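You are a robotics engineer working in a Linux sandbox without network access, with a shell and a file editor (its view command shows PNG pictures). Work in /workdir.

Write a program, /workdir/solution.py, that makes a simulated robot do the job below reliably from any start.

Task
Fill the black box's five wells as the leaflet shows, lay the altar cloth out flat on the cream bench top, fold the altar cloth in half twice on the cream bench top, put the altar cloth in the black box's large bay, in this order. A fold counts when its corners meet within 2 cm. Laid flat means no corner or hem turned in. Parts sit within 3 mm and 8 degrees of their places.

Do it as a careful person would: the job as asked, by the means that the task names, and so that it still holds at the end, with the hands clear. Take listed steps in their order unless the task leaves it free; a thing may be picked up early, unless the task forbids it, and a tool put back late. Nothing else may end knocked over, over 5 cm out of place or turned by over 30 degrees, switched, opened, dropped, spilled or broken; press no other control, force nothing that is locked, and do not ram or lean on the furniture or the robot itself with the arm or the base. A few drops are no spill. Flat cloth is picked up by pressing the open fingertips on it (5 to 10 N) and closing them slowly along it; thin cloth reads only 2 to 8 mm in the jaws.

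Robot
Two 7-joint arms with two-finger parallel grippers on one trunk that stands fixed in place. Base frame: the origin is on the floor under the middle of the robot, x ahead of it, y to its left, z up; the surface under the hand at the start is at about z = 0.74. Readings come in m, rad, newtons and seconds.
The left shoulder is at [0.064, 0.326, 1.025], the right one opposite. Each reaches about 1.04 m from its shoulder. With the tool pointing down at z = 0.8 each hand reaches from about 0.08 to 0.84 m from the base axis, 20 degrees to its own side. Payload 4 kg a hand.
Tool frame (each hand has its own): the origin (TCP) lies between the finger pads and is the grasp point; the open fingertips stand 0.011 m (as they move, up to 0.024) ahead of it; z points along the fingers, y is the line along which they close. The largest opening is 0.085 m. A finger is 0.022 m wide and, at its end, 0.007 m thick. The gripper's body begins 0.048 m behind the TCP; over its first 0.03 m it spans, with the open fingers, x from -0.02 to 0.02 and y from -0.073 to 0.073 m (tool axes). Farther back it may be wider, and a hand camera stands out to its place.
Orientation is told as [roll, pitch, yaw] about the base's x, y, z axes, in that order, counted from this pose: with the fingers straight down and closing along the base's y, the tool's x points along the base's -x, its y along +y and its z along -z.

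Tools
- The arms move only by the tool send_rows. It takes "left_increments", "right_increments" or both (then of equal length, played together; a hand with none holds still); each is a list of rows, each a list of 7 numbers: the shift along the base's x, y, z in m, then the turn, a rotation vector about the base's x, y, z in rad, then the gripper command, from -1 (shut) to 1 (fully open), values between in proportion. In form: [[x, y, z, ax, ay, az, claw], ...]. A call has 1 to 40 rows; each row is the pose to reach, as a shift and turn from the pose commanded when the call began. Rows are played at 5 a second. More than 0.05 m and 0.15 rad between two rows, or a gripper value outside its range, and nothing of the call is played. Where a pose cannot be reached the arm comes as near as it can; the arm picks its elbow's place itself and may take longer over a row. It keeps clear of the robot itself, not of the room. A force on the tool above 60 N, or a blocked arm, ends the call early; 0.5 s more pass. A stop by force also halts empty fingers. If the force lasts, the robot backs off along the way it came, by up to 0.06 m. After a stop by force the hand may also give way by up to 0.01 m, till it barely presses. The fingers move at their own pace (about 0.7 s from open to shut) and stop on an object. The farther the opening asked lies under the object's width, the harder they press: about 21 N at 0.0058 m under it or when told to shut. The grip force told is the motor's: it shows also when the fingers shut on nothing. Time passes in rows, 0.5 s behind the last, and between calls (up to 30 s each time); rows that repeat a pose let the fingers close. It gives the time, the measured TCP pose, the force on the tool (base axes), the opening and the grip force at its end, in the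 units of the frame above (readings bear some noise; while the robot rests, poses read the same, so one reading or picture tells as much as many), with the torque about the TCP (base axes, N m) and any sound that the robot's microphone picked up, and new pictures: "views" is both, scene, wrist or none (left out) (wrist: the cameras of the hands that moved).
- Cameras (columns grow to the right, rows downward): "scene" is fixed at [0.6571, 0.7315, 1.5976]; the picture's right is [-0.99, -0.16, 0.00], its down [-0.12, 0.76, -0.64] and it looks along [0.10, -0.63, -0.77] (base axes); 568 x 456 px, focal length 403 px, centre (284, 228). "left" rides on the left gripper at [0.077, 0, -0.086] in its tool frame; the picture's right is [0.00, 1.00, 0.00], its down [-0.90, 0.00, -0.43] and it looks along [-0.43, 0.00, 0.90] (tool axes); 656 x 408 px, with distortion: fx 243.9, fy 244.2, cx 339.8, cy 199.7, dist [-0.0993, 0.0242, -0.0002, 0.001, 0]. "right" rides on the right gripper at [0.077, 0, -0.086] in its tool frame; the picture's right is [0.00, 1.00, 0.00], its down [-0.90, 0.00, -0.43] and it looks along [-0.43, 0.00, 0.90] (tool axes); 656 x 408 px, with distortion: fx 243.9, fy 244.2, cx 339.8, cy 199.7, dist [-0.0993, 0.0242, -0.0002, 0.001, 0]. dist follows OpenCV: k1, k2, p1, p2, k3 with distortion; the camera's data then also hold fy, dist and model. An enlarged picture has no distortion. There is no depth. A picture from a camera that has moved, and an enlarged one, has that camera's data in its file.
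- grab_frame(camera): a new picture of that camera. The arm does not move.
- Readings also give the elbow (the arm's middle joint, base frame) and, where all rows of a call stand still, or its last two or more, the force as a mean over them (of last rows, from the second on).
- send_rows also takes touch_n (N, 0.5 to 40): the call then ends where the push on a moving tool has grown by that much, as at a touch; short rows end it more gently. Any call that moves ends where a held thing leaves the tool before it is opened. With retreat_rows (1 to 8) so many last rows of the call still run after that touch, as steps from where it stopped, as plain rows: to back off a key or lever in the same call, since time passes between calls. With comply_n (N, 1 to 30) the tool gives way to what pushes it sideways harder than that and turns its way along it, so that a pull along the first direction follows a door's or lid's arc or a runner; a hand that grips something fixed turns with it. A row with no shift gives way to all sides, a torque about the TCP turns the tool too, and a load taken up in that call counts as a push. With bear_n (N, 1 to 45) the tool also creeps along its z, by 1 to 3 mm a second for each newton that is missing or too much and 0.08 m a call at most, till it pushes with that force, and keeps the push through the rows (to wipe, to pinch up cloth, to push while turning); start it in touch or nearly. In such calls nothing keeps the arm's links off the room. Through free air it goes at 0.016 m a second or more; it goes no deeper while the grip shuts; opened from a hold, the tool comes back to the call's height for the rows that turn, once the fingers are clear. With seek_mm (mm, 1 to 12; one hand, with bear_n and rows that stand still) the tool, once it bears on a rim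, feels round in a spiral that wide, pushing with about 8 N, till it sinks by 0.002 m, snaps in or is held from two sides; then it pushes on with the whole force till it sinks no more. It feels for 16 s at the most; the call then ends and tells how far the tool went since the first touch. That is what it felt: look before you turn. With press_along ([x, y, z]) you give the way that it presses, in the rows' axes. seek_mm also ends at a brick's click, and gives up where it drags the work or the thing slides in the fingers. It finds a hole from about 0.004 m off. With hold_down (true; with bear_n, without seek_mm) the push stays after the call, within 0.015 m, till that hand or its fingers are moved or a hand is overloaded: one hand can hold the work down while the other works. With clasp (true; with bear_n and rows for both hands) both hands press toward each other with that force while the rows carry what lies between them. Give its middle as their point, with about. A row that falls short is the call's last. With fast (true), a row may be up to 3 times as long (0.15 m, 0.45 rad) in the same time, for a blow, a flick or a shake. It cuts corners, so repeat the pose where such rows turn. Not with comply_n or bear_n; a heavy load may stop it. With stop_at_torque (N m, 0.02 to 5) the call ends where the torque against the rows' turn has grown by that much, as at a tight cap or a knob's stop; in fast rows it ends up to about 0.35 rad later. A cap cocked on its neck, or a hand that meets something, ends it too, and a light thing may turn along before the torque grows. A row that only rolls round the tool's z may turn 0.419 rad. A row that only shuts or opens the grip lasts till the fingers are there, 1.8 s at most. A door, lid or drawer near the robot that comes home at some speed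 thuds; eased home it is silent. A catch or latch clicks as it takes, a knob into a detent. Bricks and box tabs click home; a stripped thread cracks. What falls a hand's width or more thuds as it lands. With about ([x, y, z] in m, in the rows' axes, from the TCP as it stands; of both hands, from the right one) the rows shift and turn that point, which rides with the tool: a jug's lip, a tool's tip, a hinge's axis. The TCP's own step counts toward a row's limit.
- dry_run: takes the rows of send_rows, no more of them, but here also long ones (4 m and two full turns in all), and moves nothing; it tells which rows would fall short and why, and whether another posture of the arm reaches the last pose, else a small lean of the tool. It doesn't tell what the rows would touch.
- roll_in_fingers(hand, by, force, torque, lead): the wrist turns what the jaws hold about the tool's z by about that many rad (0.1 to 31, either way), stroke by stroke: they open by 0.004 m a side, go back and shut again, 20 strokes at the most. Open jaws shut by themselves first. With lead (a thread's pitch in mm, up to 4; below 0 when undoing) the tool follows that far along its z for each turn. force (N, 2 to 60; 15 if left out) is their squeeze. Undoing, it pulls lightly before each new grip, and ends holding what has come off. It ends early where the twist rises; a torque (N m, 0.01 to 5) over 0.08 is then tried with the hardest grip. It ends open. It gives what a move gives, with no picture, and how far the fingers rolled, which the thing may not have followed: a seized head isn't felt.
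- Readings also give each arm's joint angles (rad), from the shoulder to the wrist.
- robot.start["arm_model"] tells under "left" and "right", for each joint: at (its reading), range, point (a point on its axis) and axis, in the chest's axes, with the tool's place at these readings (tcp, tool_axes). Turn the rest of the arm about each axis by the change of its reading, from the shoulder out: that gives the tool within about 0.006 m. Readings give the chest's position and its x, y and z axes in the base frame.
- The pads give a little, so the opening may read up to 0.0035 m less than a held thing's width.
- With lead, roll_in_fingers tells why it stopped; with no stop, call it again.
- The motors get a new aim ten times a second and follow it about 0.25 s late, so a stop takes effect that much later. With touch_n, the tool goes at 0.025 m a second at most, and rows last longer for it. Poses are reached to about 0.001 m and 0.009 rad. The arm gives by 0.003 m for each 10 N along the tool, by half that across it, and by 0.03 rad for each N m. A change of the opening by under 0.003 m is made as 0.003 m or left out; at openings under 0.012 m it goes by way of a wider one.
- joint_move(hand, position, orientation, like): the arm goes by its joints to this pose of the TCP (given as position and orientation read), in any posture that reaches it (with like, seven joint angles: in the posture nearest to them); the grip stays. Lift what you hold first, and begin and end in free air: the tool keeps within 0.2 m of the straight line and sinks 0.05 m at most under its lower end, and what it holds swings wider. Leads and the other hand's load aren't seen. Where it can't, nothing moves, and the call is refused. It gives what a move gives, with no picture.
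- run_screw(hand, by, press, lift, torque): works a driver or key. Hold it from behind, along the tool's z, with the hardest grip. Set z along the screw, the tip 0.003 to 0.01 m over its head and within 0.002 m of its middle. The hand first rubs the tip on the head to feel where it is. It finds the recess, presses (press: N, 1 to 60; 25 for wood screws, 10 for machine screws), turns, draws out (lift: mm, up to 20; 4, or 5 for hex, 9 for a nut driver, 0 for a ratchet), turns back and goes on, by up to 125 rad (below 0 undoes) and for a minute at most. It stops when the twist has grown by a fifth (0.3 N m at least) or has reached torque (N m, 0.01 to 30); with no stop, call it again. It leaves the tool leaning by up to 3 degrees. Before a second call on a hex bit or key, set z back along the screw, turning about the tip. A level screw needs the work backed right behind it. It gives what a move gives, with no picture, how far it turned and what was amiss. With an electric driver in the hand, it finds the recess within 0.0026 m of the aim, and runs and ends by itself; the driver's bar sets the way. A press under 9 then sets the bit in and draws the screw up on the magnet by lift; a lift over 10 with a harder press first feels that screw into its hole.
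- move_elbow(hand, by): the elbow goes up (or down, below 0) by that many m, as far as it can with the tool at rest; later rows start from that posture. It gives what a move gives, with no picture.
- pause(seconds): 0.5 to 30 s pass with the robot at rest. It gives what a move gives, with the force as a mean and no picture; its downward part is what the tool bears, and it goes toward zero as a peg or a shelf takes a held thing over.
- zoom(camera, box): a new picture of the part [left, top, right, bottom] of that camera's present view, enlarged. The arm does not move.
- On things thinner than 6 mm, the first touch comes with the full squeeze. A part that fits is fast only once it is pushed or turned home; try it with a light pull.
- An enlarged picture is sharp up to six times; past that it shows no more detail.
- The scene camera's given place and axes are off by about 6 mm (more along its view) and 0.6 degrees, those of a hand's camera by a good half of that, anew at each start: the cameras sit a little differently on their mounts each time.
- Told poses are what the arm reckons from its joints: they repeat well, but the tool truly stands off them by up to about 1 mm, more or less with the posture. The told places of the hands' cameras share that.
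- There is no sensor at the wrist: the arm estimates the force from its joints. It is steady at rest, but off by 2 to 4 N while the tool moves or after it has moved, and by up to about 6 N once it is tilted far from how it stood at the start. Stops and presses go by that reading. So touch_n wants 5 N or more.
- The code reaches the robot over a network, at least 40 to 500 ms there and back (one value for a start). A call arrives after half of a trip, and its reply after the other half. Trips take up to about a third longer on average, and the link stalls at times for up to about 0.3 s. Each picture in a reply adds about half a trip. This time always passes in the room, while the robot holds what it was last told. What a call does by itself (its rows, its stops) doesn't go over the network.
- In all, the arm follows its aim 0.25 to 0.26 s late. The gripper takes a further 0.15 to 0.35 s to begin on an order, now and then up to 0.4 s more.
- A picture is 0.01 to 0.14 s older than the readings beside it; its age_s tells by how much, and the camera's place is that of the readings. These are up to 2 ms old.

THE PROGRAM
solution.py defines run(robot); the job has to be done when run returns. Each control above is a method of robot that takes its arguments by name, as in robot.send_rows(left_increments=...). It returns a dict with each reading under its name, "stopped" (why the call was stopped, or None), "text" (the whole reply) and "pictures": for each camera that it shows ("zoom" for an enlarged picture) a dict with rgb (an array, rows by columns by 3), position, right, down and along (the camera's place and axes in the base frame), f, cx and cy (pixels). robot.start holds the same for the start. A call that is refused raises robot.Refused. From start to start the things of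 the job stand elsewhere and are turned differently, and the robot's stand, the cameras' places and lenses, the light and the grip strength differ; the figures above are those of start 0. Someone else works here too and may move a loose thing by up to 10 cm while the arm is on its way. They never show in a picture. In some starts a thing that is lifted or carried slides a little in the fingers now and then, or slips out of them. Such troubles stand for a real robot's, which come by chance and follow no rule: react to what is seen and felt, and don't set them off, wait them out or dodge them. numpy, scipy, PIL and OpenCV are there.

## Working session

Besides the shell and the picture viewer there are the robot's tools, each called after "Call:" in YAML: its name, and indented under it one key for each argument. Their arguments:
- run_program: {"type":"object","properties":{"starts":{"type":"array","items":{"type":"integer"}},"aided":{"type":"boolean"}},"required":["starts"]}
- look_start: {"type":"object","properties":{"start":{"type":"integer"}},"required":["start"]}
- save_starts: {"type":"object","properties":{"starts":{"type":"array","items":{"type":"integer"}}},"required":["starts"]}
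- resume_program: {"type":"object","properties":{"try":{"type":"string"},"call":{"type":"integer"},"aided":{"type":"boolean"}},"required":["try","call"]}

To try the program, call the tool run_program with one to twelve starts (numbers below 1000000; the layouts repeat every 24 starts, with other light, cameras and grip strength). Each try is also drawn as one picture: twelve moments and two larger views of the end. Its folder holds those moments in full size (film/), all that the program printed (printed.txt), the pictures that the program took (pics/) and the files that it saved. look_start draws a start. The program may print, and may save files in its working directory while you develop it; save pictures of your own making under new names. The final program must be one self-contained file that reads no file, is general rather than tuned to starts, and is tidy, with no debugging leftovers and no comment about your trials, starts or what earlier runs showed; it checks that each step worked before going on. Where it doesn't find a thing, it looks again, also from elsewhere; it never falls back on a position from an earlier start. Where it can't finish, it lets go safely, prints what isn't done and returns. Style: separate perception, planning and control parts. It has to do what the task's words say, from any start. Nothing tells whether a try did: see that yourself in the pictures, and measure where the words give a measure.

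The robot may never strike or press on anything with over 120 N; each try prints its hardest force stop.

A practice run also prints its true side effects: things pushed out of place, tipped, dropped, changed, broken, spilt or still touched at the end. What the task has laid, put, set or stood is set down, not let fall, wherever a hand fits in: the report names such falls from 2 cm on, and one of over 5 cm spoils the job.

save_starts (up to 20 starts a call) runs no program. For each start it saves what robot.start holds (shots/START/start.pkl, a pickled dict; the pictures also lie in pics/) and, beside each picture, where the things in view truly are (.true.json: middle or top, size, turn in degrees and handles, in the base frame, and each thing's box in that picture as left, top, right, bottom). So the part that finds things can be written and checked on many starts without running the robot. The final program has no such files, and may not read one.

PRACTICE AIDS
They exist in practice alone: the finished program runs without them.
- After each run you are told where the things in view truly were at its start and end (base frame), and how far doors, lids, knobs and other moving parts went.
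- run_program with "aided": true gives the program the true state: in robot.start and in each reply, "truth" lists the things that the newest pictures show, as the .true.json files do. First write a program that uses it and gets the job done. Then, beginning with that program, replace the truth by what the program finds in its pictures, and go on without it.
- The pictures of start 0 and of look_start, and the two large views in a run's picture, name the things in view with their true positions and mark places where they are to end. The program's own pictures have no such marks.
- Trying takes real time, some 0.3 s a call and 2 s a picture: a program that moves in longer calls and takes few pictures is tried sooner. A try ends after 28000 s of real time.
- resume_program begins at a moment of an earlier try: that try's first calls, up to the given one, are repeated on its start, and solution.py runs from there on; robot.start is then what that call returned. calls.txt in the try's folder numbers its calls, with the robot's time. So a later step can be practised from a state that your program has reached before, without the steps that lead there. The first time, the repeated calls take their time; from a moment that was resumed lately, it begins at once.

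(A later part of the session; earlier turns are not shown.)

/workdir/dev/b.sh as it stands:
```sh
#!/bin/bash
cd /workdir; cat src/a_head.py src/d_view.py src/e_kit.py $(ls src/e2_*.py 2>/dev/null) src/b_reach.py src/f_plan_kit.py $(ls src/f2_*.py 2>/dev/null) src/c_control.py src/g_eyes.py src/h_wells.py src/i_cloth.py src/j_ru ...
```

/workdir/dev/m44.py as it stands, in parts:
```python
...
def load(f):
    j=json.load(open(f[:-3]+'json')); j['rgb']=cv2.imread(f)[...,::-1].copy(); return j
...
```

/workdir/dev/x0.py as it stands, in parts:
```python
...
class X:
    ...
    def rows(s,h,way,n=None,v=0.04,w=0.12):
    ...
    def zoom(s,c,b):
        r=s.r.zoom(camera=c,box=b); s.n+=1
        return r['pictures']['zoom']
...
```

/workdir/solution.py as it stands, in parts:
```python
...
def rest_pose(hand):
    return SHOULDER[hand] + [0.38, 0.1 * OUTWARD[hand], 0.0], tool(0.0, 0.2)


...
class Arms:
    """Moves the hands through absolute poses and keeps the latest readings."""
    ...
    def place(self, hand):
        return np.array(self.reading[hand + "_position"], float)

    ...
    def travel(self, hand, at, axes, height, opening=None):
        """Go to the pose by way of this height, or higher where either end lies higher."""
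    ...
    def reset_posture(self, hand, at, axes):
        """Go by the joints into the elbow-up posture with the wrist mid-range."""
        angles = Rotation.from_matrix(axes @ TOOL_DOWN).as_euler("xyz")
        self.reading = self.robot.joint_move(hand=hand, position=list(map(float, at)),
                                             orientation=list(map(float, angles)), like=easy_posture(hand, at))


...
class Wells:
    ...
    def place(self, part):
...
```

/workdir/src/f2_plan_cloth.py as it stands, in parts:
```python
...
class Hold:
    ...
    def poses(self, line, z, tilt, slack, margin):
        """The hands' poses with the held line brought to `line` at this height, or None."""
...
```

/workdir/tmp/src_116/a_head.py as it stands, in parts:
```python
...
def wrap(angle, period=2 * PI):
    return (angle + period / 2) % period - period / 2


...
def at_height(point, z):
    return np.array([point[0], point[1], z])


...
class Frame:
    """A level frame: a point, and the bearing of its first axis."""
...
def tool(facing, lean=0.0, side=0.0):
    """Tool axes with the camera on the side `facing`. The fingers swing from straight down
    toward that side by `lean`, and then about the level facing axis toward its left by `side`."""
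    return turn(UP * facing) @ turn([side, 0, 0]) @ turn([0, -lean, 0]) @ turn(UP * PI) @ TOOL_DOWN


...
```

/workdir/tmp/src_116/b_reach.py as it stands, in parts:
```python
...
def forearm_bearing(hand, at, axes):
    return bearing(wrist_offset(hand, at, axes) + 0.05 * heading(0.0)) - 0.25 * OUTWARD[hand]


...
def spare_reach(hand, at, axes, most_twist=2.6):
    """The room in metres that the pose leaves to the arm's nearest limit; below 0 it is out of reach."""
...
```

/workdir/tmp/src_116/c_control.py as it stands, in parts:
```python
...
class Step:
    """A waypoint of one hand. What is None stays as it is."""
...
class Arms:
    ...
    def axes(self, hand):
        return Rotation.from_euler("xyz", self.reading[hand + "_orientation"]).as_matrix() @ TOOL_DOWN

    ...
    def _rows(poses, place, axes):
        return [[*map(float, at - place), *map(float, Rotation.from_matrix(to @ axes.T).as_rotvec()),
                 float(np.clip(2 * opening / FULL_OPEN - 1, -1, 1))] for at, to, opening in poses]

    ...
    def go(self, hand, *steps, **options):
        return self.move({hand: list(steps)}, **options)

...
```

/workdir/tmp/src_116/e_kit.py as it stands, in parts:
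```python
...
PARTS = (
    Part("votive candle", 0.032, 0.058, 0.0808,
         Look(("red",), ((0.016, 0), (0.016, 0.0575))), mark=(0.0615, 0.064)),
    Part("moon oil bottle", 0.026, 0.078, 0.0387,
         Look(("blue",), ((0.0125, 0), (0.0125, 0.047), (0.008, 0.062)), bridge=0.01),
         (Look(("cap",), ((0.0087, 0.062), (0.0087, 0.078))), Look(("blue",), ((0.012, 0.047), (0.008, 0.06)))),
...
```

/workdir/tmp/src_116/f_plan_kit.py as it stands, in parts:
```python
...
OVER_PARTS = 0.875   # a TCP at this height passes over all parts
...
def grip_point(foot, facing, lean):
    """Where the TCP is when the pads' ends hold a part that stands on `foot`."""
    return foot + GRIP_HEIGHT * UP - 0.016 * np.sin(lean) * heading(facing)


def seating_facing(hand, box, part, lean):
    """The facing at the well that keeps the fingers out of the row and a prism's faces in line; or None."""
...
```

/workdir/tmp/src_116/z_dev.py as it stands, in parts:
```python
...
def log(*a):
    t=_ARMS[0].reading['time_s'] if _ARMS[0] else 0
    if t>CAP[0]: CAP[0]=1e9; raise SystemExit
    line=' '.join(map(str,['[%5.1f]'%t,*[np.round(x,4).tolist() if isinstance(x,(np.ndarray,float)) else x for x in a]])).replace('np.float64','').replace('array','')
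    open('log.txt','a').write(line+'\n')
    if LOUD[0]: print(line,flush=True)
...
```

```bash
cd /workdir && cat src/b_reach.py; grep -n "def plan_standing_grasp" -B22 -A32 src/f_plan_kit.py; sed -n 200,300p src/h_wells.py
```

```text
# ======================================================================================
# Planning: reach
# ======================================================================================

SHOULDER = {"left": np.array([0.06, 0.33, 1.025]), "right": np.array([0.06, -0.33, 1.025])}
OUTWARD = {"left": 1.0, "right": -1.0}
WRIST_TO_TCP, UPPER_ARM, FOREARM = 0.3095, 0.42, 0.314
CAMERA_SEAT = np.array([0.077, 0.0, -0.086])
PLUMB_LEAN = 0.445  # the lean at which a hand's camera looks straight down


def nearer_hand(point):
    return min(HANDS, key=lambda hand: span(point, SHOULDER[hand]))


def rest_pose(hand):
    return SHOULDER[hand] + [0.38, 0.1 * OUTWARD[hand], 0.0], tool(0.0, 0.2)


def wrist_offset(hand, at, axes):
    return at - WRIST_TO_TCP * axes[:, 2] - SHOULDER[hand]


def forearm_bearing(hand, at, axes):
    return bearing(wrist_offset(hand, at, axes) + 0.05 * heading(0.0)) - 0.25 * OUTWARD[hand]


def free_facing(hand, at, axes, facing):
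    """The same facing, counted within the last joint's range."""
    middle = forearm_bearing(hand, at, axes)
    return middle + wrap(facing - middle)


def forearm_way(wrist):
    """The forearm's direction, elbow up, with the wrist at this offset from the shoulder."""
    length, level = np.linalg.norm(wrist), np.hypot(wrist[0], wrist[1])
    dip = np.arccos(np.clip((length ** 2 + FOREARM ** 2 - UPPER_ARM ** 2) / (2 * length * FOREARM), -1, 1))
    slope = np.arctan2(wrist[2], level) - dip
    return np.array([wrist[0] / level * np.cos(slope), wrist[1] / level * np.cos(slope), np.sin(slope)])


def spare_reach(hand, at, axes, most_twist=2.6):
    """The room in metres that the pose leaves to the arm's nearest limit; below 0 it is out of reach."""
    wrist = wrist_offset(hand, at, axes)
    length = np.linalg.norm(wrist)
    if length > UPPER_ARM + FOREARM:
        return UPPER_ARM + FOREARM - 0.004 - length
    bend = np.arccos(np.clip(forearm_way(wrist) @ axes[:, 2], -1, 1))
    twist = abs(wrap(swing_and_facing(axes)[1] - forearm_bearing(hand, at, axes)))
    return min(UPPER_ARM + FOREARM - 0.004 - length, length - 0.255, 0.2 * (2.0 - bend), 0.2 * (most_twist - twist))


def easy_posture(hand, at):
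    inward = -OUTWARD[hand] * bearing(at - SHOULDER[hand])
    return [inward - 0.4, 0.6, -0.6, 1.4, 0.3, 1.5, -0.4]


def viewpoint(hand, target, distance, facings, leans=(PLUMB_LEAN, 0.6, 0.75, 0.9, 1.05, 1.2), ahead=0.0):
    """The first pose in reach whose camera has the target at this distance, `ahead` rad above its axis."""
    for lean, facing in itertools.product(leans, facings):
        axes = tool(facing, lean)
        slant = lean - PLUMB_LEAN + ahead
        camera = target + distance * (np.cos(slant) * UP - np.sin(slant) * heading(facing))
        at = camera - axes @ CAMERA_SEAT
        if spare_reach(hand, at, axes) > 0.005:
            return at, axes
    return None
46-
47-
48-def reaches(hand, at, axes, margin=0.005):
49-    """Whether the hand gets to the pose from above."""
50-    return min(spare_reach(hand, at, axes), spare_reach(hand, at_height(at, OVER_PARTS), axes)) > margin
51-
52-
53-def grip_point(foot, facing, lean):
54-    """Where the TCP is when the pads' ends hold a part that stands on `foot`."""
55-    return foot + GRIP_HEIGHT * UP - 0.016 * np.sin(lean) * heading(facing)
56-
57-
58-def seating_facing(hand, box, part, lean):
59-    """The facing at the well that keeps the fingers out of the row and a prism's faces in line; or None."""
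60-    row = box.yaw + PI / 2
61-    facings = [row + side * PI / 6 for side in (-1, 1, -5, 5)] if part.prism else [row, row + PI]
62-    spares = {facing: min(spare_reach(hand, grip_point(well_of(box, part, z), facing, lean), tool(facing, lean))
63-                          for z in (WELL_FLOOR, OVER_PARTS - GRIP_HEIGHT + 0.015)) for facing in facings}
64-    facing = max(spares, key=lambda f: min(spares[f], 0.05) - 0.01 * abs(wrap(f)))
65-    return facing if spares[facing] > 0.008 else None
66-
67-
68:def plan_standing_grasp(hand, box, part, pose, points):
69-    """A grasp of a standing part that is clear of the points and leans as little as the way to its well allows."""
70-    for lean in np.arange(PLUMB_LEAN, 1.1, 0.05):
71-        seat = seating_facing(hand, box, part, lean)
72-        if seat is None:
73-            continue
74-        first, step = (bearing(pose.axes[:, 0]), PI / 3) if part.prism else (seat, PI / 18)
75-        options = []
76-        for facing in first + np.arange(round(2 * PI / step)) * step:
77-            grasp = Grasp(grip_point(pose.foot, facing, lean), tool(facing, lean), part.width + JAW_PLAY)
78-            if reaches(hand, grasp.at, grasp.axes):
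79-                grasp.room = hand_room(grasp.at, grasp.axes, grasp.opening, points)
80-                options.append((min(grasp.room, 0.012) - 0.003 * abs(wrap(facing - seat)), grasp))
81-        if options:
82-            return max(options, key=lambda option: option[0])[1]
83-    return None
84-
85-
86-def plan_lying_grasp(hand, part, pose, points, margin=0.005):
87-    """A grasp of a fallen part. The best kind faces its top, so that raising the hand's lean stands it up."""
88-    way, options = bearing(pose.axes[:, 2]), []
89-    kinds = [(0.0, lean, height, 0.02 - 0.004 * lean) for lean in (-0.45, -0.3, -0.15) for height in (0.044, 0.038)]
90-    kinds += [(swing, lean, part.height / 2, 0.002 * np.cos(swing) ** 2 - 0.002 * abs(lean))
91-              for swing in (0.0, PI, PI / 2, -PI / 2) for lean in (0.0, 0.3, 0.6, -0.3)]
92-    for swing, lean, height, merit in kinds:
93-        axes, middle = tool(way + swing, lean), pose.along(height)
94-        tips = middle - UP * (part.width / 2 - 0.003 - 0.011 * abs(np.sin(lean)))
95-        at = tips - TIP_AHEAD * axes[:, 2] + 0.008 * np.sin(lean) * heading(way + swing)
96-        opening = min(FULL_OPEN, (part.width if np.cos(swing) ** 2 > 0.5 else part.height) + JAW_PLAY)
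97-        if reaches(hand, at, axes, margin):
98-            room = hand_room(at, axes, opening, points)
99-            options.append((min(room, 0.002) * 10 + merit, Grasp(at, axes, opening, room, merit > 0.01)))
100-    return max(options, key=lambda option: option[0])[1] if options else None
    def carry(self, part, held, axes, spot, rise=0.0, then=()):
        """Bring the held part's foot over the spot, high enough to go on over the spots `then`."""
        arms, hand = self.arms, self.hand
        route = [arms.place(hand) + arms.axes(hand) @ held.foot, spot, *then]
        at = at_height(spot, carry_lift(route, self.obstacles(part)) + rise) - axes @ held.foot
        arms.travel(hand, at, axes, at[2])
        self.holds(part) or log("LOST", arms.place(hand))  # DEV
        return self.holds(part)

    def lower(self, held, axes, spot, rim):
        """Lower the held part until it touches, and tell how far above the spot its foot then is."""
        arms, hand = self.arms, self.hand
        home = spot - axes @ held.foot
        over = home + UP * (rim - spot[2] + SLIDE_ROOM)
        if arms.go(hand, Step(at_height(home, arms.place(hand)[2]), axes), Step(over)):
            arms.settle(hand, over, axes)
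            arms.go(hand, Step(home - 0.006 * UP, axes), touch_n=7)
        return arms.place(hand)[2] - home[2]

    def is_wedged(self):
        """Whether the box comes along when the held part is raised a little. If so, both are set back."""
        low, before = self.arms.place(self.hand), self.eyes.look(self.hand)
        self.arms.go(self.hand, Step(low + 0.04 * UP, rows=4), Step())
        if not rides_along(before, self.eyes.look(self.hand)):
            return False
        self.arms.go(self.hand, Step(low - 0.008 * UP), touch_n=9)
        return True

    def seat(self, part, held):
        """Carry the held part to its well and lower it in. True if it has gone to the bottom."""
        arms, hand = self.arms, self.hand
        lean = np.arccos(-arms.axes(hand)[2, 2])

        def seating_axes():
            return tool(seating_facing(hand, self.box, part, lean) or self.box.yaw + PI / 2, lean)

        for attempt in range(3):
            near_end = -np.sign(seating_axes()[:, 0] @ heading(self.box.yaw + PI / 2))
            for inward, rise in ((0.0, 0.0), (0.06, 0.08), (0.13, 0.15)):
                before = self.box.point(WELL_ROW, part.well + 0.04 * near_end, 0)
                if not self.carry(part, held, seating_axes(), self.box.point(WELL_ROW - inward, 0.09 * near_end, 0),
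                                  rise, [before]):
                    return False
                if self.note_box(self.eyes.look(hand)):
                    break
            axes = seating_axes()
            if attempt:
                floor, before = self.box.point(0.04, 0, EMBLEM_Z), self.box.point(0.08, part.well, 0)
                self.carry(part, held, axes, floor)
                held.foot = held.foot - axes.T @ UP * self.lower(held, axes, floor, EMBLEM_Z)
                log("gauged", held.foot, tell(arms, part))  # DEV
                self.carry(part, held, axes, before, 0.02)
            short = self.lower(held, axes, well_of(self.box, part), BOX_TOP)
            log("insert", attempt, short, arms.force(hand), tell(arms, part))  # DEV
            if attempt and 0.006 < short < 0.024 and self.holds(part):
                level = arms.place(hand)[2]
                arms.go(hand, Step(rows=2), bear_n=9, seek_mm=4, press_along=[0, 0, -1])
                short += arms.place(hand)[2] - level
                log("seek", short, tell(arms, part))  # DEV
            if not self.holds(part):
                return False
            if -0.005 < short < 0.006 or self.is_wedged():
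                self.let_go(part.width + JAW_PLAY)
                return True
        self.put_on_bench(part, held, upright=True)
        return False

    def is_seated(self, part):
        view = self.eyes.look(self.hand)
        self.note_box(view)
        return shows_in_well(view, self.box, part)

    def place(self, part):
        for _ in range(8):
            pose = self.locate(part)
            if not pose.upright:
                self.stand_up(part, pose)
                continue
            grasp = plan_standing_grasp(self.hand, self.box, part, pose, self.obstacles(part))
            held = grasp and self.take(part, pose, grasp)
            if held and self.seat(part, held) and self.is_seated(part):
                self.seated.add(part)
                log("SEATED", part.name, well_of(self.box, part), tell(self.arms, part))  # DEV
                return
        raise Failed(f"the {part.name} would not go into its well")

    def check(self, view):
        """Note which parts the picture shows in their wells."""
        self.seated = {part for part in PARTS if shows_in_well(view, self.box, part)}
        log("check", [p.name for p in self.seated])  # DEV

    def fill(self):
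        self.prepare()
        for _ in range(3):
            for part in PARTS:
                if part not in self.seated:
                    self.place(part)
            self.check(self.find_box_again())
            if len(self.seated) == len(PARTS):
                return
        raise Failed("the parts do not stay in their wells")
```

```bash
cd /workdir && python3 - <<'E'
import json,glob,numpy as np
ns={}; exec(''.join(open('/workdir/src/%s.py'%n).read() for n in ('a_head','d_view','e_kit','b_reach','f_plan_kit')),ns); globals().update(ns)
for f in sorted(glob.glob('runs/117_start128/pics/*_[rz]*.json'))[:12]:
    j=json.load(open(f))
    if 'position' not in j: continue
    r,d,a=(np.array(j[k]) for k in ('right','down','along'))
    z=0.9*a-0.43*d; x=-0.43*a-0.9*d
    print(f[-14:],np.round(j['position'],3),'facing %.0f lean %.2f'%(np.degrees(np.arctan2(x[1],x[0])),np.arccos(np.clip(-z[2],-1,1))))
box=Frame(np.array([0.743,-0.303,0.745]),np.radians(-110))
for p in PARTS:
    print(p.name,[ (round(l,2),s and round(np.degrees(s))) for l in (0.445,0.5,0.55,0.6) for s in [seating_facing('right',box,p,l)]])
foot=np.array([0.663,-0.066,0.74])
for fa in range(-180,180,20):
    g=grip_point(foot,np.radians(fa),0.445); ax=tool(np.radians(fa),0.445)
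    print(fa,round(spare_reach('right',g,ax),3),round(spare_reach('right',at_height(g,OVER_PARTS),ax),3),'twist %.2f'%wrap(np.radians(fa)-forearm_bearing('right',g,ax)))
E
python3 - <<'E'
import pickle,glob
f=sorted(glob.glob('/workdir/shots/*/start.pkl'))[0]; s=pickle.load(open(f,'rb'))
print([j['range'] for j in s['arm_model']['right']['joints']] if 'joints' in s['arm_model']['right'] else s['arm_model']['right'])
E
ls dev | tr '\n' ' '
```

```text
000_right.json [ 0.358 -0.149  1.158] facing -180 lean 0.07
006_right.json [ 0.581 -0.297  1.132] facing 0 lean 0.45
009_right.json [ 0.732 -0.326  0.985] facing 69 lean 0.45
012_right.json [ 0.73  -0.28   0.984] facing -68 lean 0.45
/014_zoom.json [ 0.544 -0.293  0.974] facing -20 lean 0.45
021_right.json [ 0.64  -0.406  0.993] facing -19 lean 0.46
028_right.json [ 0.801 -0.46   0.986] facing -20 lean 0.45
/031_zoom.json [ 0.698 -0.142  0.978] facing -19 lean 0.45
032_right.json [ 0.698 -0.142  0.978] facing -19 lean 0.45
034_right.json [ 0.582 -0.303  1.132] facing 0 lean 0.45
/037_zoom.json [ 0.664 -0.101  0.999] facing -16 lean 0.44
043_right.json [ 0.581 -0.302  1.132] facing 0 lean 0.45
votive candle [(0.45, -20), (0.5, -20), (0.55, -20), (0.6, -20)]
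moon oil bottle [(0.45, -20), (0.5, -20), (0.55, -20), (0.6, -20)]
rose salt jar [(0.45, -20), (0.5, -20), (0.55, -20), (0.6, -20)]
jade point [(0.45, 10), (0.5, 10), (0.55, 10), (0.6, 10)]
incense tube [(0.45, -20), (0.5, -20), (0.55, -20), (0.6, -20)]
-180 -0.06 -0.069 twist 2.57
-160 -0.069 -0.079 twist 2.86
-140 -0.065 -0.074 twist -3.13
-120 -0.047 -0.056 twist -2.83
-100 -0.016 -0.026 twist -2.53
-80 0.024 0.014 twist -2.22
-60 0.071 0.06 twist -1.88
-40 0.119 0.107 twist -1.52
-20 0.163 0.15 twist -1.14
0 0.195 0.182 twist -0.73
20 0.21 0.196 twist -0.29
40 0.203 0.189 twist 0.14
60 0.176 0.163 twist 0.56
80 0.136 0.124 twist 0.95
100 0.089 0.077 twist 1.31
120 0.04 0.03 twist 1.65
140 -0.003 -0.013 twist 1.97
160 -0.037 -0.047 twist 2.27
{'at': [-0.01466, 0.55606, -0.69045, 1.27374, 0.34645, 1.4296, 2.49338], 'range': [[-3.05433, 3.05433], [-2.19911, 2.19911], [-3.05433, 3.05433], [0.03491, 2.53073], [-3.05433, 3.05433], [-2.04204, 2.04204], [-3.05433, 3.05433]], 'point': [[0.06, -0.33, -0.1284], [0.0599, -0.3354, 0.0], [0.1709, -0.3434, 0.1787], [0.2786, -0.34, 0.3595], [0.4397, -0.2105, 0.3323], [0.5232, -0.1471, 0.3175], [0.5232, -0.1469, 0.15]], 'axis': [[0.0, 0.0, 1.0], [0.0146, 0.9999, 0.0], [-0.5279, 0.0077, -0.8493], [-0.5296, 0.7788, 0.3362], [-0.7894, -0.5976, 0.1406], [-0.6035, 0.7973, 0.0], [-0.0002, -0.0002, 1.0]], 'slides': [False, False, False, False, False, False, False], 'tcp': [0.5232, -0.1469, 0.008], 'tool_axes': [[-1.0, 0.0003, -0.0002], [0.0003, 1.0, 0.0002], [0.0002, 0.0002, -1.0]]}
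L.py an.py b.sh cap.py capd.py e1.py e10.py e11.py e12.py e13.py e14.py e15.py e16.py e17.py e18.py e19.py e2.py e20.py e21.py e22.py e23.py e24.py e25.py e26.py e3.py e30.py e31.py e32.py e4.py e40.py e41.py e42.py e43.py e44.py e45.py e46.py e47.py e48.py e49.py e5.py e50.py e51.py e52.py e53.py e54.py e55.py e56.py e57.py e58.py e59.py e6.py e60.py e61.py e62.py e63.py e64.py e65.py e66.py e67.py e68.py e7.py e8.py e9.py f1.py f2.py f3.py f4.py full.py grid.py judge.py k.py k.sh last.sh m1.py m10.py m11.py m12.py m13.py m14.py m15.py m16.py m17.py m18.py m19.py m2.py m20.py m21.py m22.py m23.py m24.py m25.py m26.py m27.py m28.py m29.py m3.py m30.py m31.py m32.py m33.py m34.py m35.py m36.py m37.py m38.py m39.py m4.py m40.py m41.py m42.py m43.py m44.py m5.py m6.py m7.py m8.py m9.py mont.py o.sh p.sh s.sh sheet.py stages.py strip.sh t.py unused.py x0.py x1.py x2.py z.py 
```

```bash
cd /workdir && head -34 runs/117_start128/calls.txt | tr '\n' ';'; cp solution.py tmp/dev_117.py; cat > dev/e69.py <<'E'
def run(robot):
    A=Arms(robot); _ARMS[0]=A
    def j(t): print(t,np.round(A.reading['right_joint angles'],2),A.place('right').round(3),np.round(A.reading['right_elbow'],2))
    j('now')
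    A.reset_posture('right',*rest_pose('right')); j('reset')
    g=grip_point(np.array([0.663,-0.066,0.74]),np.radians(-20),0.445); ax=tool(np.radians(-20),0.445)
    print(A.travel('right',at_height(g,0.862),ax,0.89,0.06)); j('hover')
E
dev/b.sh e69
```

```text
1 8.3 s joint_move;2 15.8 s joint_move;3 17.3 s send_rows;4 17.5 s grab_frame;5 20.8 s send_rows;6 20.9 s grab_frame;7 26.4 s send_rows;8 26.6 s grab_frame;9 31.1 s send_rows;10 31.3 s zoom;11 32.6 s send_rows;12 34.9 s send_rows;13 36.7 s send_rows;14 39.1 s send_rows;15 39.3 s grab_frame;16 41.4 s send_rows;17 42.2 s send_rows;18 43.1 s send_rows;19 46.2 s send_rows;20 48.5 s send_rows;21 48.7 s grab_frame;22 51.9 s send_rows;23 52.1 s zoom;24 52.5 s grab_frame;25 54.9 s send_rows;26 55.1 s grab_frame;27 58.8 s send_rows;28 59.0 s zoom;29 60.6 s send_rows;30 62.0 s send_rows;31 64.4 s send_rows;32 66.4 s send_rows;33 66.5 s grab_frame;34 69.8 s send_rows;
```

Call:
resume_program:
  try: "117_start128"
  call: 3
  aided: true

```text
start 128: the program ran to its end; ended at 24 s after 2 calls; force stops 0; side effects: none; picture: runs/118_start128/film.png
truly, at the start (base frame, m): altar kit box middle [0.735, -0.328, 0.757], turned -110.0 degrees; votive candle middle [0.531, -0.289, 0.769], turned -89.0 degrees; moon oil bottle middle [0.663, -0.066, 0.779], turned -89.0 degrees; rose salt jar middle [0.534, -0.389, 0.771], turned -90.0 degrees; jade point middle [0.549, -0.214, 0.776], turned -67.0 degrees; incense tube middle [0.543, -0.345, 0.772], turned -92.0 degrees; altar cloth middle [0.677, 0.399, 0.761], its own corners [[0.578, 0.473, 0.742], [0.596, 0.326, 0.741], [0.648, 0.278, 0.741], [0.799, 0.43, 0.741]], 33% lying open; cream bench top top [0.85, 0.1, 0.74], turned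 -180.0 degrees; black box's large bay top [0.743, -0.303, 0.744], turned 160.0 degrees
truly, at the end (base frame, m): altar kit box middle [0.735, -0.328, 0.757], turned -110.0 degrees; votive candle middle [0.531, -0.289, 0.769], turned -89.0 degrees; moon oil bottle middle [0.663, -0.066, 0.779], turned -89.0 degrees; rose salt jar middle [0.534, -0.389, 0.771], turned -90.0 degrees; jade point middle [0.549, -0.214, 0.776], turned -67.0 degrees; incense tube middle [0.543, -0.345, 0.772], turned -92.0 degrees; altar cloth middle [0.677, 0.399, 0.761], its own corners [[0.578, 0.473, 0.742], [0.596, 0.326, 0.741], [0.648, 0.278, 0.741], [0.799, 0.43, 0.741]], 33% lying open; cream bench top top [0.85, 0.1, 0.74], turned -180.0 degrees; black box's large bay top [0.743, -0.303, 0.744], turned 160.0 degrees; leaflet middle [0.959, 0.132, 0.873], turned -93.0 degrees
now [-0.51  0.25 -0.73  1.83  0.36  0.71 -0.4 ] [ 0.548 -0.297  1.021] [ 0.15 -0.38  1.43]
reset [-1.02  0.16 -0.82  1.83  0.1   1.    0.17] [ 0.44  -0.43   1.025] [ 0.09 -0.39  1.44]
True
hover [ 0.38  0.84 -0.38  1.34  0.85  0.9  -1.46] [ 0.658 -0.065  0.863] [ 0.35 -0.22  1.31]
```

```bash
cd /workdir && cat > dev/e69.py <<'E'
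def run(robot):
    A=Arms(robot); _ARMS[0]=A
    def j(t): print(t,np.round(A.reading['right_joint angles'],2),A.place('right').round(3),np.round(A.reading['right_elbow'],2))
    j('now'); A.asked['right']=0.048
    g=at_height(grip_point(np.array([0.663,-0.066,0.74]),np.radians(-20),0.445),0.89); ax=tool(np.radians(-20),0.445)
    p=A.poses({'right':[Step(g,ax)]})
    print(robot.dry_run(right_increments=A._rows(p['right'],A.place('right'),A.axes('right')))['text'][:900])
    s=A.place('right')
    for k in (0.25,0.5,0.75,1):
        print(A.go('right',Step(s+k*(g-s),ax)),end=' '); j(k)
    A.reset_posture('right',*rest_pose('right')); j('reset')
    print(A.travel('right',at_height(g,0.862),ax,0.89,0.06)); j('hover')
E
dev/b.sh e69
```

```text
(no output)
```

Call:
resume_program:
  try: "117_start128"
  call: 20
  aided: true

```text
start 128: the program ran to its end; ended at 71 s after 7 calls; force stops 0; side effects: none; picture: runs/119_start128/film.png
truly, at the start (base frame, m): altar kit box middle [0.735, -0.328, 0.757], turned -110.0 degrees; votive candle middle [0.531, -0.289, 0.769], turned -89.0 degrees; moon oil bottle middle [0.663, -0.066, 0.779], turned -89.0 degrees; rose salt jar middle [0.534, -0.389, 0.771], turned -90.0 degrees; jade point middle [0.549, -0.214, 0.776], turned -67.0 degrees; incense tube middle [0.543, -0.345, 0.772], turned -92.0 degrees; altar cloth middle [0.677, 0.399, 0.761], its own corners [[0.578, 0.473, 0.742], [0.596, 0.326, 0.741], [0.648, 0.278, 0.741], [0.799, 0.43, 0.741]], 33% lying open; cream bench top top [0.85, 0.1, 0.74], turned -180.0 degrees; black box's large bay top [0.743, -0.303, 0.744], turned 160.0 degrees
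truly, at the end (base frame, m): altar kit box middle [0.735, -0.327, 0.757], turned -109.0 degrees; votive candle middle [0.776, -0.453, 0.781], turned -90.0 degrees; moon oil bottle middle [0.663, -0.066, 0.779], turned -89.0 degrees; rose salt jar middle [0.534, -0.389, 0.771], turned -90.0 degrees; jade point middle [0.549, -0.214, 0.776], turned -67.0 degrees; incense tube middle [0.543, -0.345, 0.772], turned -92.0 degrees; altar cloth middle [0.677, 0.399, 0.761], its own corners [[0.578, 0.473, 0.742], [0.596, 0.326, 0.741], [0.648, 0.278, 0.741], [0.799, 0.43, 0.741]], 33% lying open; cream bench top top [0.85, 0.1, 0.74], turned -180.0 degrees; black box's large bay top [0.743, -0.302, 0.744], turned 161.0 degrees; leaflet middle [0.959, 0.132, 0.873], turned -93.0 degrees
now [ 0.32  1.01  1.    1.25  2.15 -0.87 -2.76] [ 0.769 -0.45   0.874] [ 0.4  -0.22  1.24]
right hand would fall short: row 8, 9 (row 8: joint 7 at its end (1 is at the shoulder); short by 0.039 m and 0.0 rad; another posture of the arm reaches the last pose)
True 0.25 [ 0.55  0.96  1.03  1.4   2.18 -0.81 -2.87] [ 0.741 -0.353  0.879] [ 0.36 -0.16  1.26]
True 0.5 [ 0.79  0.98  1.15  1.46  2.17 -0.85 -3.01] [ 0.714 -0.258  0.882] [ 0.32 -0.08  1.25]
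True 0.75 [ 1.04  1.29  1.66  1.44  1.81 -1.24 -3.07] [ 0.685 -0.16   0.887] [0.27 0.01 1.14]
False 1 [ 1.04  1.45  1.89  1.44  1.62 -1.46 -3.07] [ 0.681 -0.148  0.886] [0.28 0.02 1.07]
reset [-0.98  0.16 -0.78  1.83  0.08  1.01  0.18] [ 0.44  -0.43   1.025] [ 0.09 -0.39  1.44]
True
hover [ 0.39  0.84 -0.35  1.35  0.84  0.88 -1.47] [ 0.656 -0.064  0.861] [ 0.35 -0.22  1.31]
```

```bash
cd /workdir && python3 - <<'E'
import glob,re,os,cv2,numpy as np
ims=[]
for run,t in (('117_start130',232.7),('117_start130',248.6),('115_start44',238.8),('115_start44',256.9),('115_start37',None),('117_start134',None)):
    L=open(f'runs/{run}/log.txt').read().split('\n')
    if t is None: t=float(next(l for l in L if 'neat?' in l)[1:6])
    calls=[l.split() for l in open(f'runs/{run}/calls.txt')]
    n=sum(1 for c in calls if c[-1]=='zoom' and float(c[1])<t+1.0)
    f=sorted(glob.glob(f'runs/{run}/pics/*zoom.png'))[n-1]
    im=cv2.imread(f); im=cv2.resize(im,(780,485),interpolation=cv2.INTER_CUBIC); im=np.clip(255*(im/255.)**0.8*1.15,0,255).astype(np.uint8)
    cv2.putText(im,run+' %.0f'%t,(3,14),0,0.5,(0,0,255),1); ims.append(im)
cv2.imwrite('tmp/a.png',np.vstack([np.hstack(ims[k:k+2]) for k in (0,2,4)]))
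E
```

```text
(no output)
```

View /workdir/tmp/a.png

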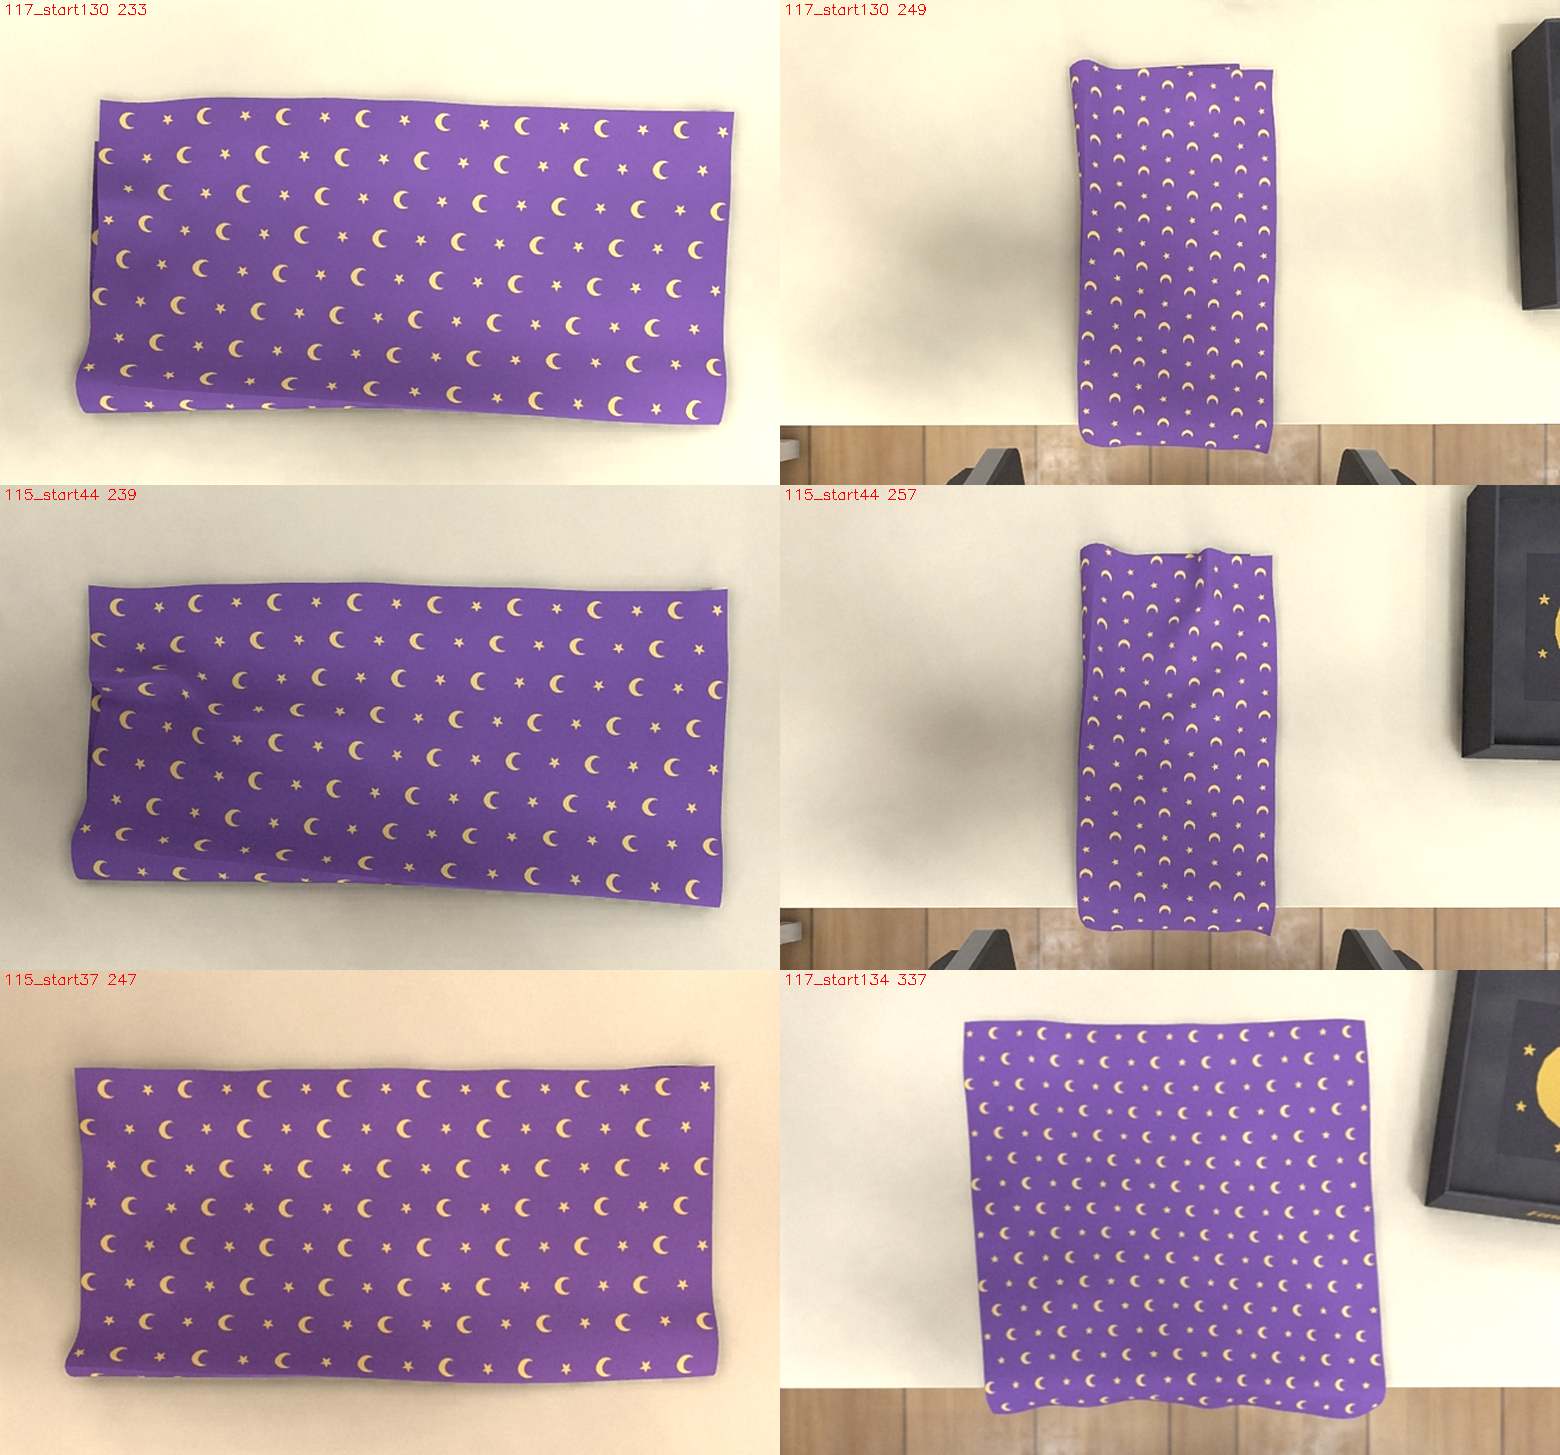

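```bash
cd /workdir && cat > dev/f5.py <<'E'
import sys,glob,re,numpy as np
def C(l): return np.array([list(map(int,m.split())) for m in re.findall(r'\(([-\d ]+)\)',l)],float)
T=lambda l:int(round(1000*(float(re.search(r'top ([\d.]+)',l).group(1))-0.74)))
R=[]
for run in sys.argv[1:]:
  for d in sorted(glob.glob(f'/workdir/runs/{run}_start*'),key=lambda d:int(d.split('start')[-1])):
    try: L=open(d+'/log.txt').read().split('\n')
    except: continue
    if int(d.split('start')[-1])%24==16: continue
    for i,l in enumerate(L):
        if 'carry first_fold [' in l:
            ss=[x for x in L[:i] if '] survey open' in x]; rest=L[i+1:]
            try: rows=[ss[-1]]+[next(x for x in rest if k in x) for k in (']  open','] lifted','] laid','] left open')]+[ss[-2]]
            except StopIteration: continue
            c=[C(x) for x in rows]; o=np.argsort(c[0][:,0]); n=sorted(o[:2],key=lambda k:-c[0][k,1]); f=sorted(o[2:],key=lambda k:-c[0][k,1])
            ang=lambda c,p:np.arctan2(c[p[1],0]-c[p[0],0],c[p[0],1]-c[p[1],1])   # CCW turn of a line across
            side=lambda c:np.arctan2((c[f,1]-c[n,1]).mean(),(c[f,0]-c[n,0]).mean())
            shear=lambda c:(ang(c,f)+ang(c,n))/2-side(c)
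            cy=c[0][:,1].mean(); rot=ang(c[3],f)-ang(c[2],f)
            r=[1000*shear(c[5]),1000*shear(c[0]),1000*side(c[0]),1000*ang(c[0],f),1000*ang(c[2],f),1000*ang(c[2],n),1000*ang(c[3],n),c[2][f,1].mean()-cy,c[2][n,1].mean()-cy,c[3][n,1].mean()-cy,1000*rot,(c[4][n,1]-c[4][f,1]).mean(),T(rows[4])]
            R.append(r); print('%s/%-4s'%(run,d.split('start')[-1]),''.join('%7.0f'%v for v in r))
names='shear0 shear side far0 farL hemL hemE yfar yhemL yhemE ROT dy top'.split()
print(' '*8,''.join('%7s'%v for v in names)); R=np.array(R)
print('mean    ',''.join('%7.1f'%v for v in R.mean(0))); print('sd      ',''.join('%7.1f'%v for v in R.std(0)))
print('corr ROT',''.join('%7.2f'%v for v in np.corrcoef(R.T)[10])); print('corr dy ',''.join('%7.2f'%v for v in np.corrcoef(R.T)[11]))
for cols in ([1],[1,9],[4,6],[1,4,6],[1,4,6,7,9]):
    A=np.c_[R[:,cols],np.ones(len(R))]; w=np.linalg.lstsq(A,R[:,10],rcond=None)[0]; print([names[k] for k in cols],w.round(2),(A@w-R[:,10]).std().round(1))
E
python3 dev/f5.py 114 115 117
```

```text
114/2        -13     -3      2    -13    -10     -3     -6     -1     -3     -2    -10     -2     11
114/3        -13    -10     11     -3      0     10      6      1     -2      0     -6     -2     10
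114/6         19     21    -21    -10     -6      6      0     -3     -3     -8     -0      0     11
114/7         34     32    -11     19     16     23     32     -5     -2     -4     22      6     11
114/8        -26    -25     23     -3      0      0      7      2     -4     -2    -10     -4     10
114/10        30     31    -20     10      0     13     10     -2     -0     -4     13      2     11
114/14        31     36    -23     10     26     29     28      0     -2     -5     -6     -6     20
114/15        30     29    -20      6    -16     10     16     -8     -2     -6     16      5     11
114/18        37     39    -44    -13     10    -13     -6     -5     -0     -7      6      0     17
114/19        29     36    -21      3    -13     13     23     -9     -1     -3     10      8     10
114/22        37     24    -24     -3     -6     13     19     -2     -1     -6     22      2     11
115/24        22     16    -20     -6    -13      0     -3     -6     -2     -8     10      1     11
115/26        -6     -0     11      3     -3      3      3     -1     -3     -4    -10     -1     11
115/26       -50    -25     21    -10      3     -6     23      3     -2     -0      0     -3     18
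115/28        37     37    -25     10     -6     22      6     -9     -1     -9     32      4     11
115/29        35     29    -15     13      0     19     19     -6      0     -6     23      8     11
115/36       -26    -18     18     -3     -6      6     32     -1     -4     -1      6     -0     11
115/37        34     36    -29      0      0      0     16     -6     -2    -11     52     -2     20
115/38        37     37    -28      6    -10     22     29    -10     -1    -15     29     -2     20
115/38        -7     -5     -2    -10     -3     22     32     -1     -7    -11     34      3     20
115/44        38     39    -39    -10     -3      0     13     -8      0    -10     13      0     23
115/45        35     29    -11     16     19     28     22     -0     -2     -3      3      2     11
115/66        22     35    -42    -23    -10     -3     10     -6     -0     -6     13      5     11
115/71        18     23    -17     -3      0     10     16     -1      0     -2      3      4     13
115/71        16     24    -19      6     35     16     42      4      2      4     22      3      8
117/28        35     33    -28     -3     -6     13     22     -8      0     -7     64      2     11
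117/119       35     34    -33      0      3     13     22     -7     -1    -10     19      1     13
117/120       27     17    -20    -10      3      3     13     -1     -2     -6     10      0     11
117/122       30     26    -20      0      6     16     30     -4     -4    -14     39      0     11
117/123       37     36    -21     13      3     19     13     -6     -0     -4     16      8     11
117/126       31     32    -21     10    -16     25     13    -10     -1    -11     49      3     13
117/130       40     37    -21     13      3     19      6     -5     -1     -9     39     -5     20
117/134      -45    -41     46      0    -16     19     19     -6     -8     -7     16      0     17
117/135       27     31    -33    -13    -16      3    -10     -4      0     -3    -10      4     12
117/138       27     30    -31     -6    -13      3     -6     -6     -2     -9     39      4     11
117/142       29     21    -31    -19    -26      6      0    -10     -1    -11     26      2     13
          shear0  shear   side   far0   farL   hemL   hemE   yfar  yhemL  yhemE    ROT     dy    top
mean        18.8   20.2  -15.5   -0.6   -2.0   10.5   14.1   -4.1   -1.7   -6.1   16.5    1.5   13.2
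sd          24.2   21.0   19.6   10.0   12.1   10.2   12.6    3.7    2.0    4.0   18.3    3.5    3.8
corr ROT    0.43   0.39  -0.36   0.21  -0.13   0.34   0.28  -0.56   0.10  -0.62   1.00   0.21   0.17
corr dy     0.37   0.37  -0.31   0.15  -0.20   0.18   0.05  -0.39   0.29   0.05   0.21   1.00  -0.48
['shear'] [0.34 9.59] 16.8
['shear', 'yhemE'] [ 0.16 -2.48 -1.95] 14.0
['farL', 'hemE'] [-0.53  0.65  6.22] 16.6
['shear', 'farL', 'hemE'] [ 0.42 -0.69  0.76 -3.99] 14.2
['shear', 'farL', 'hemE', 'yfar', 'yhemE'] [ 0.09 -0.01  0.52 -1.4  -1.8  -9.48] 12.3
```

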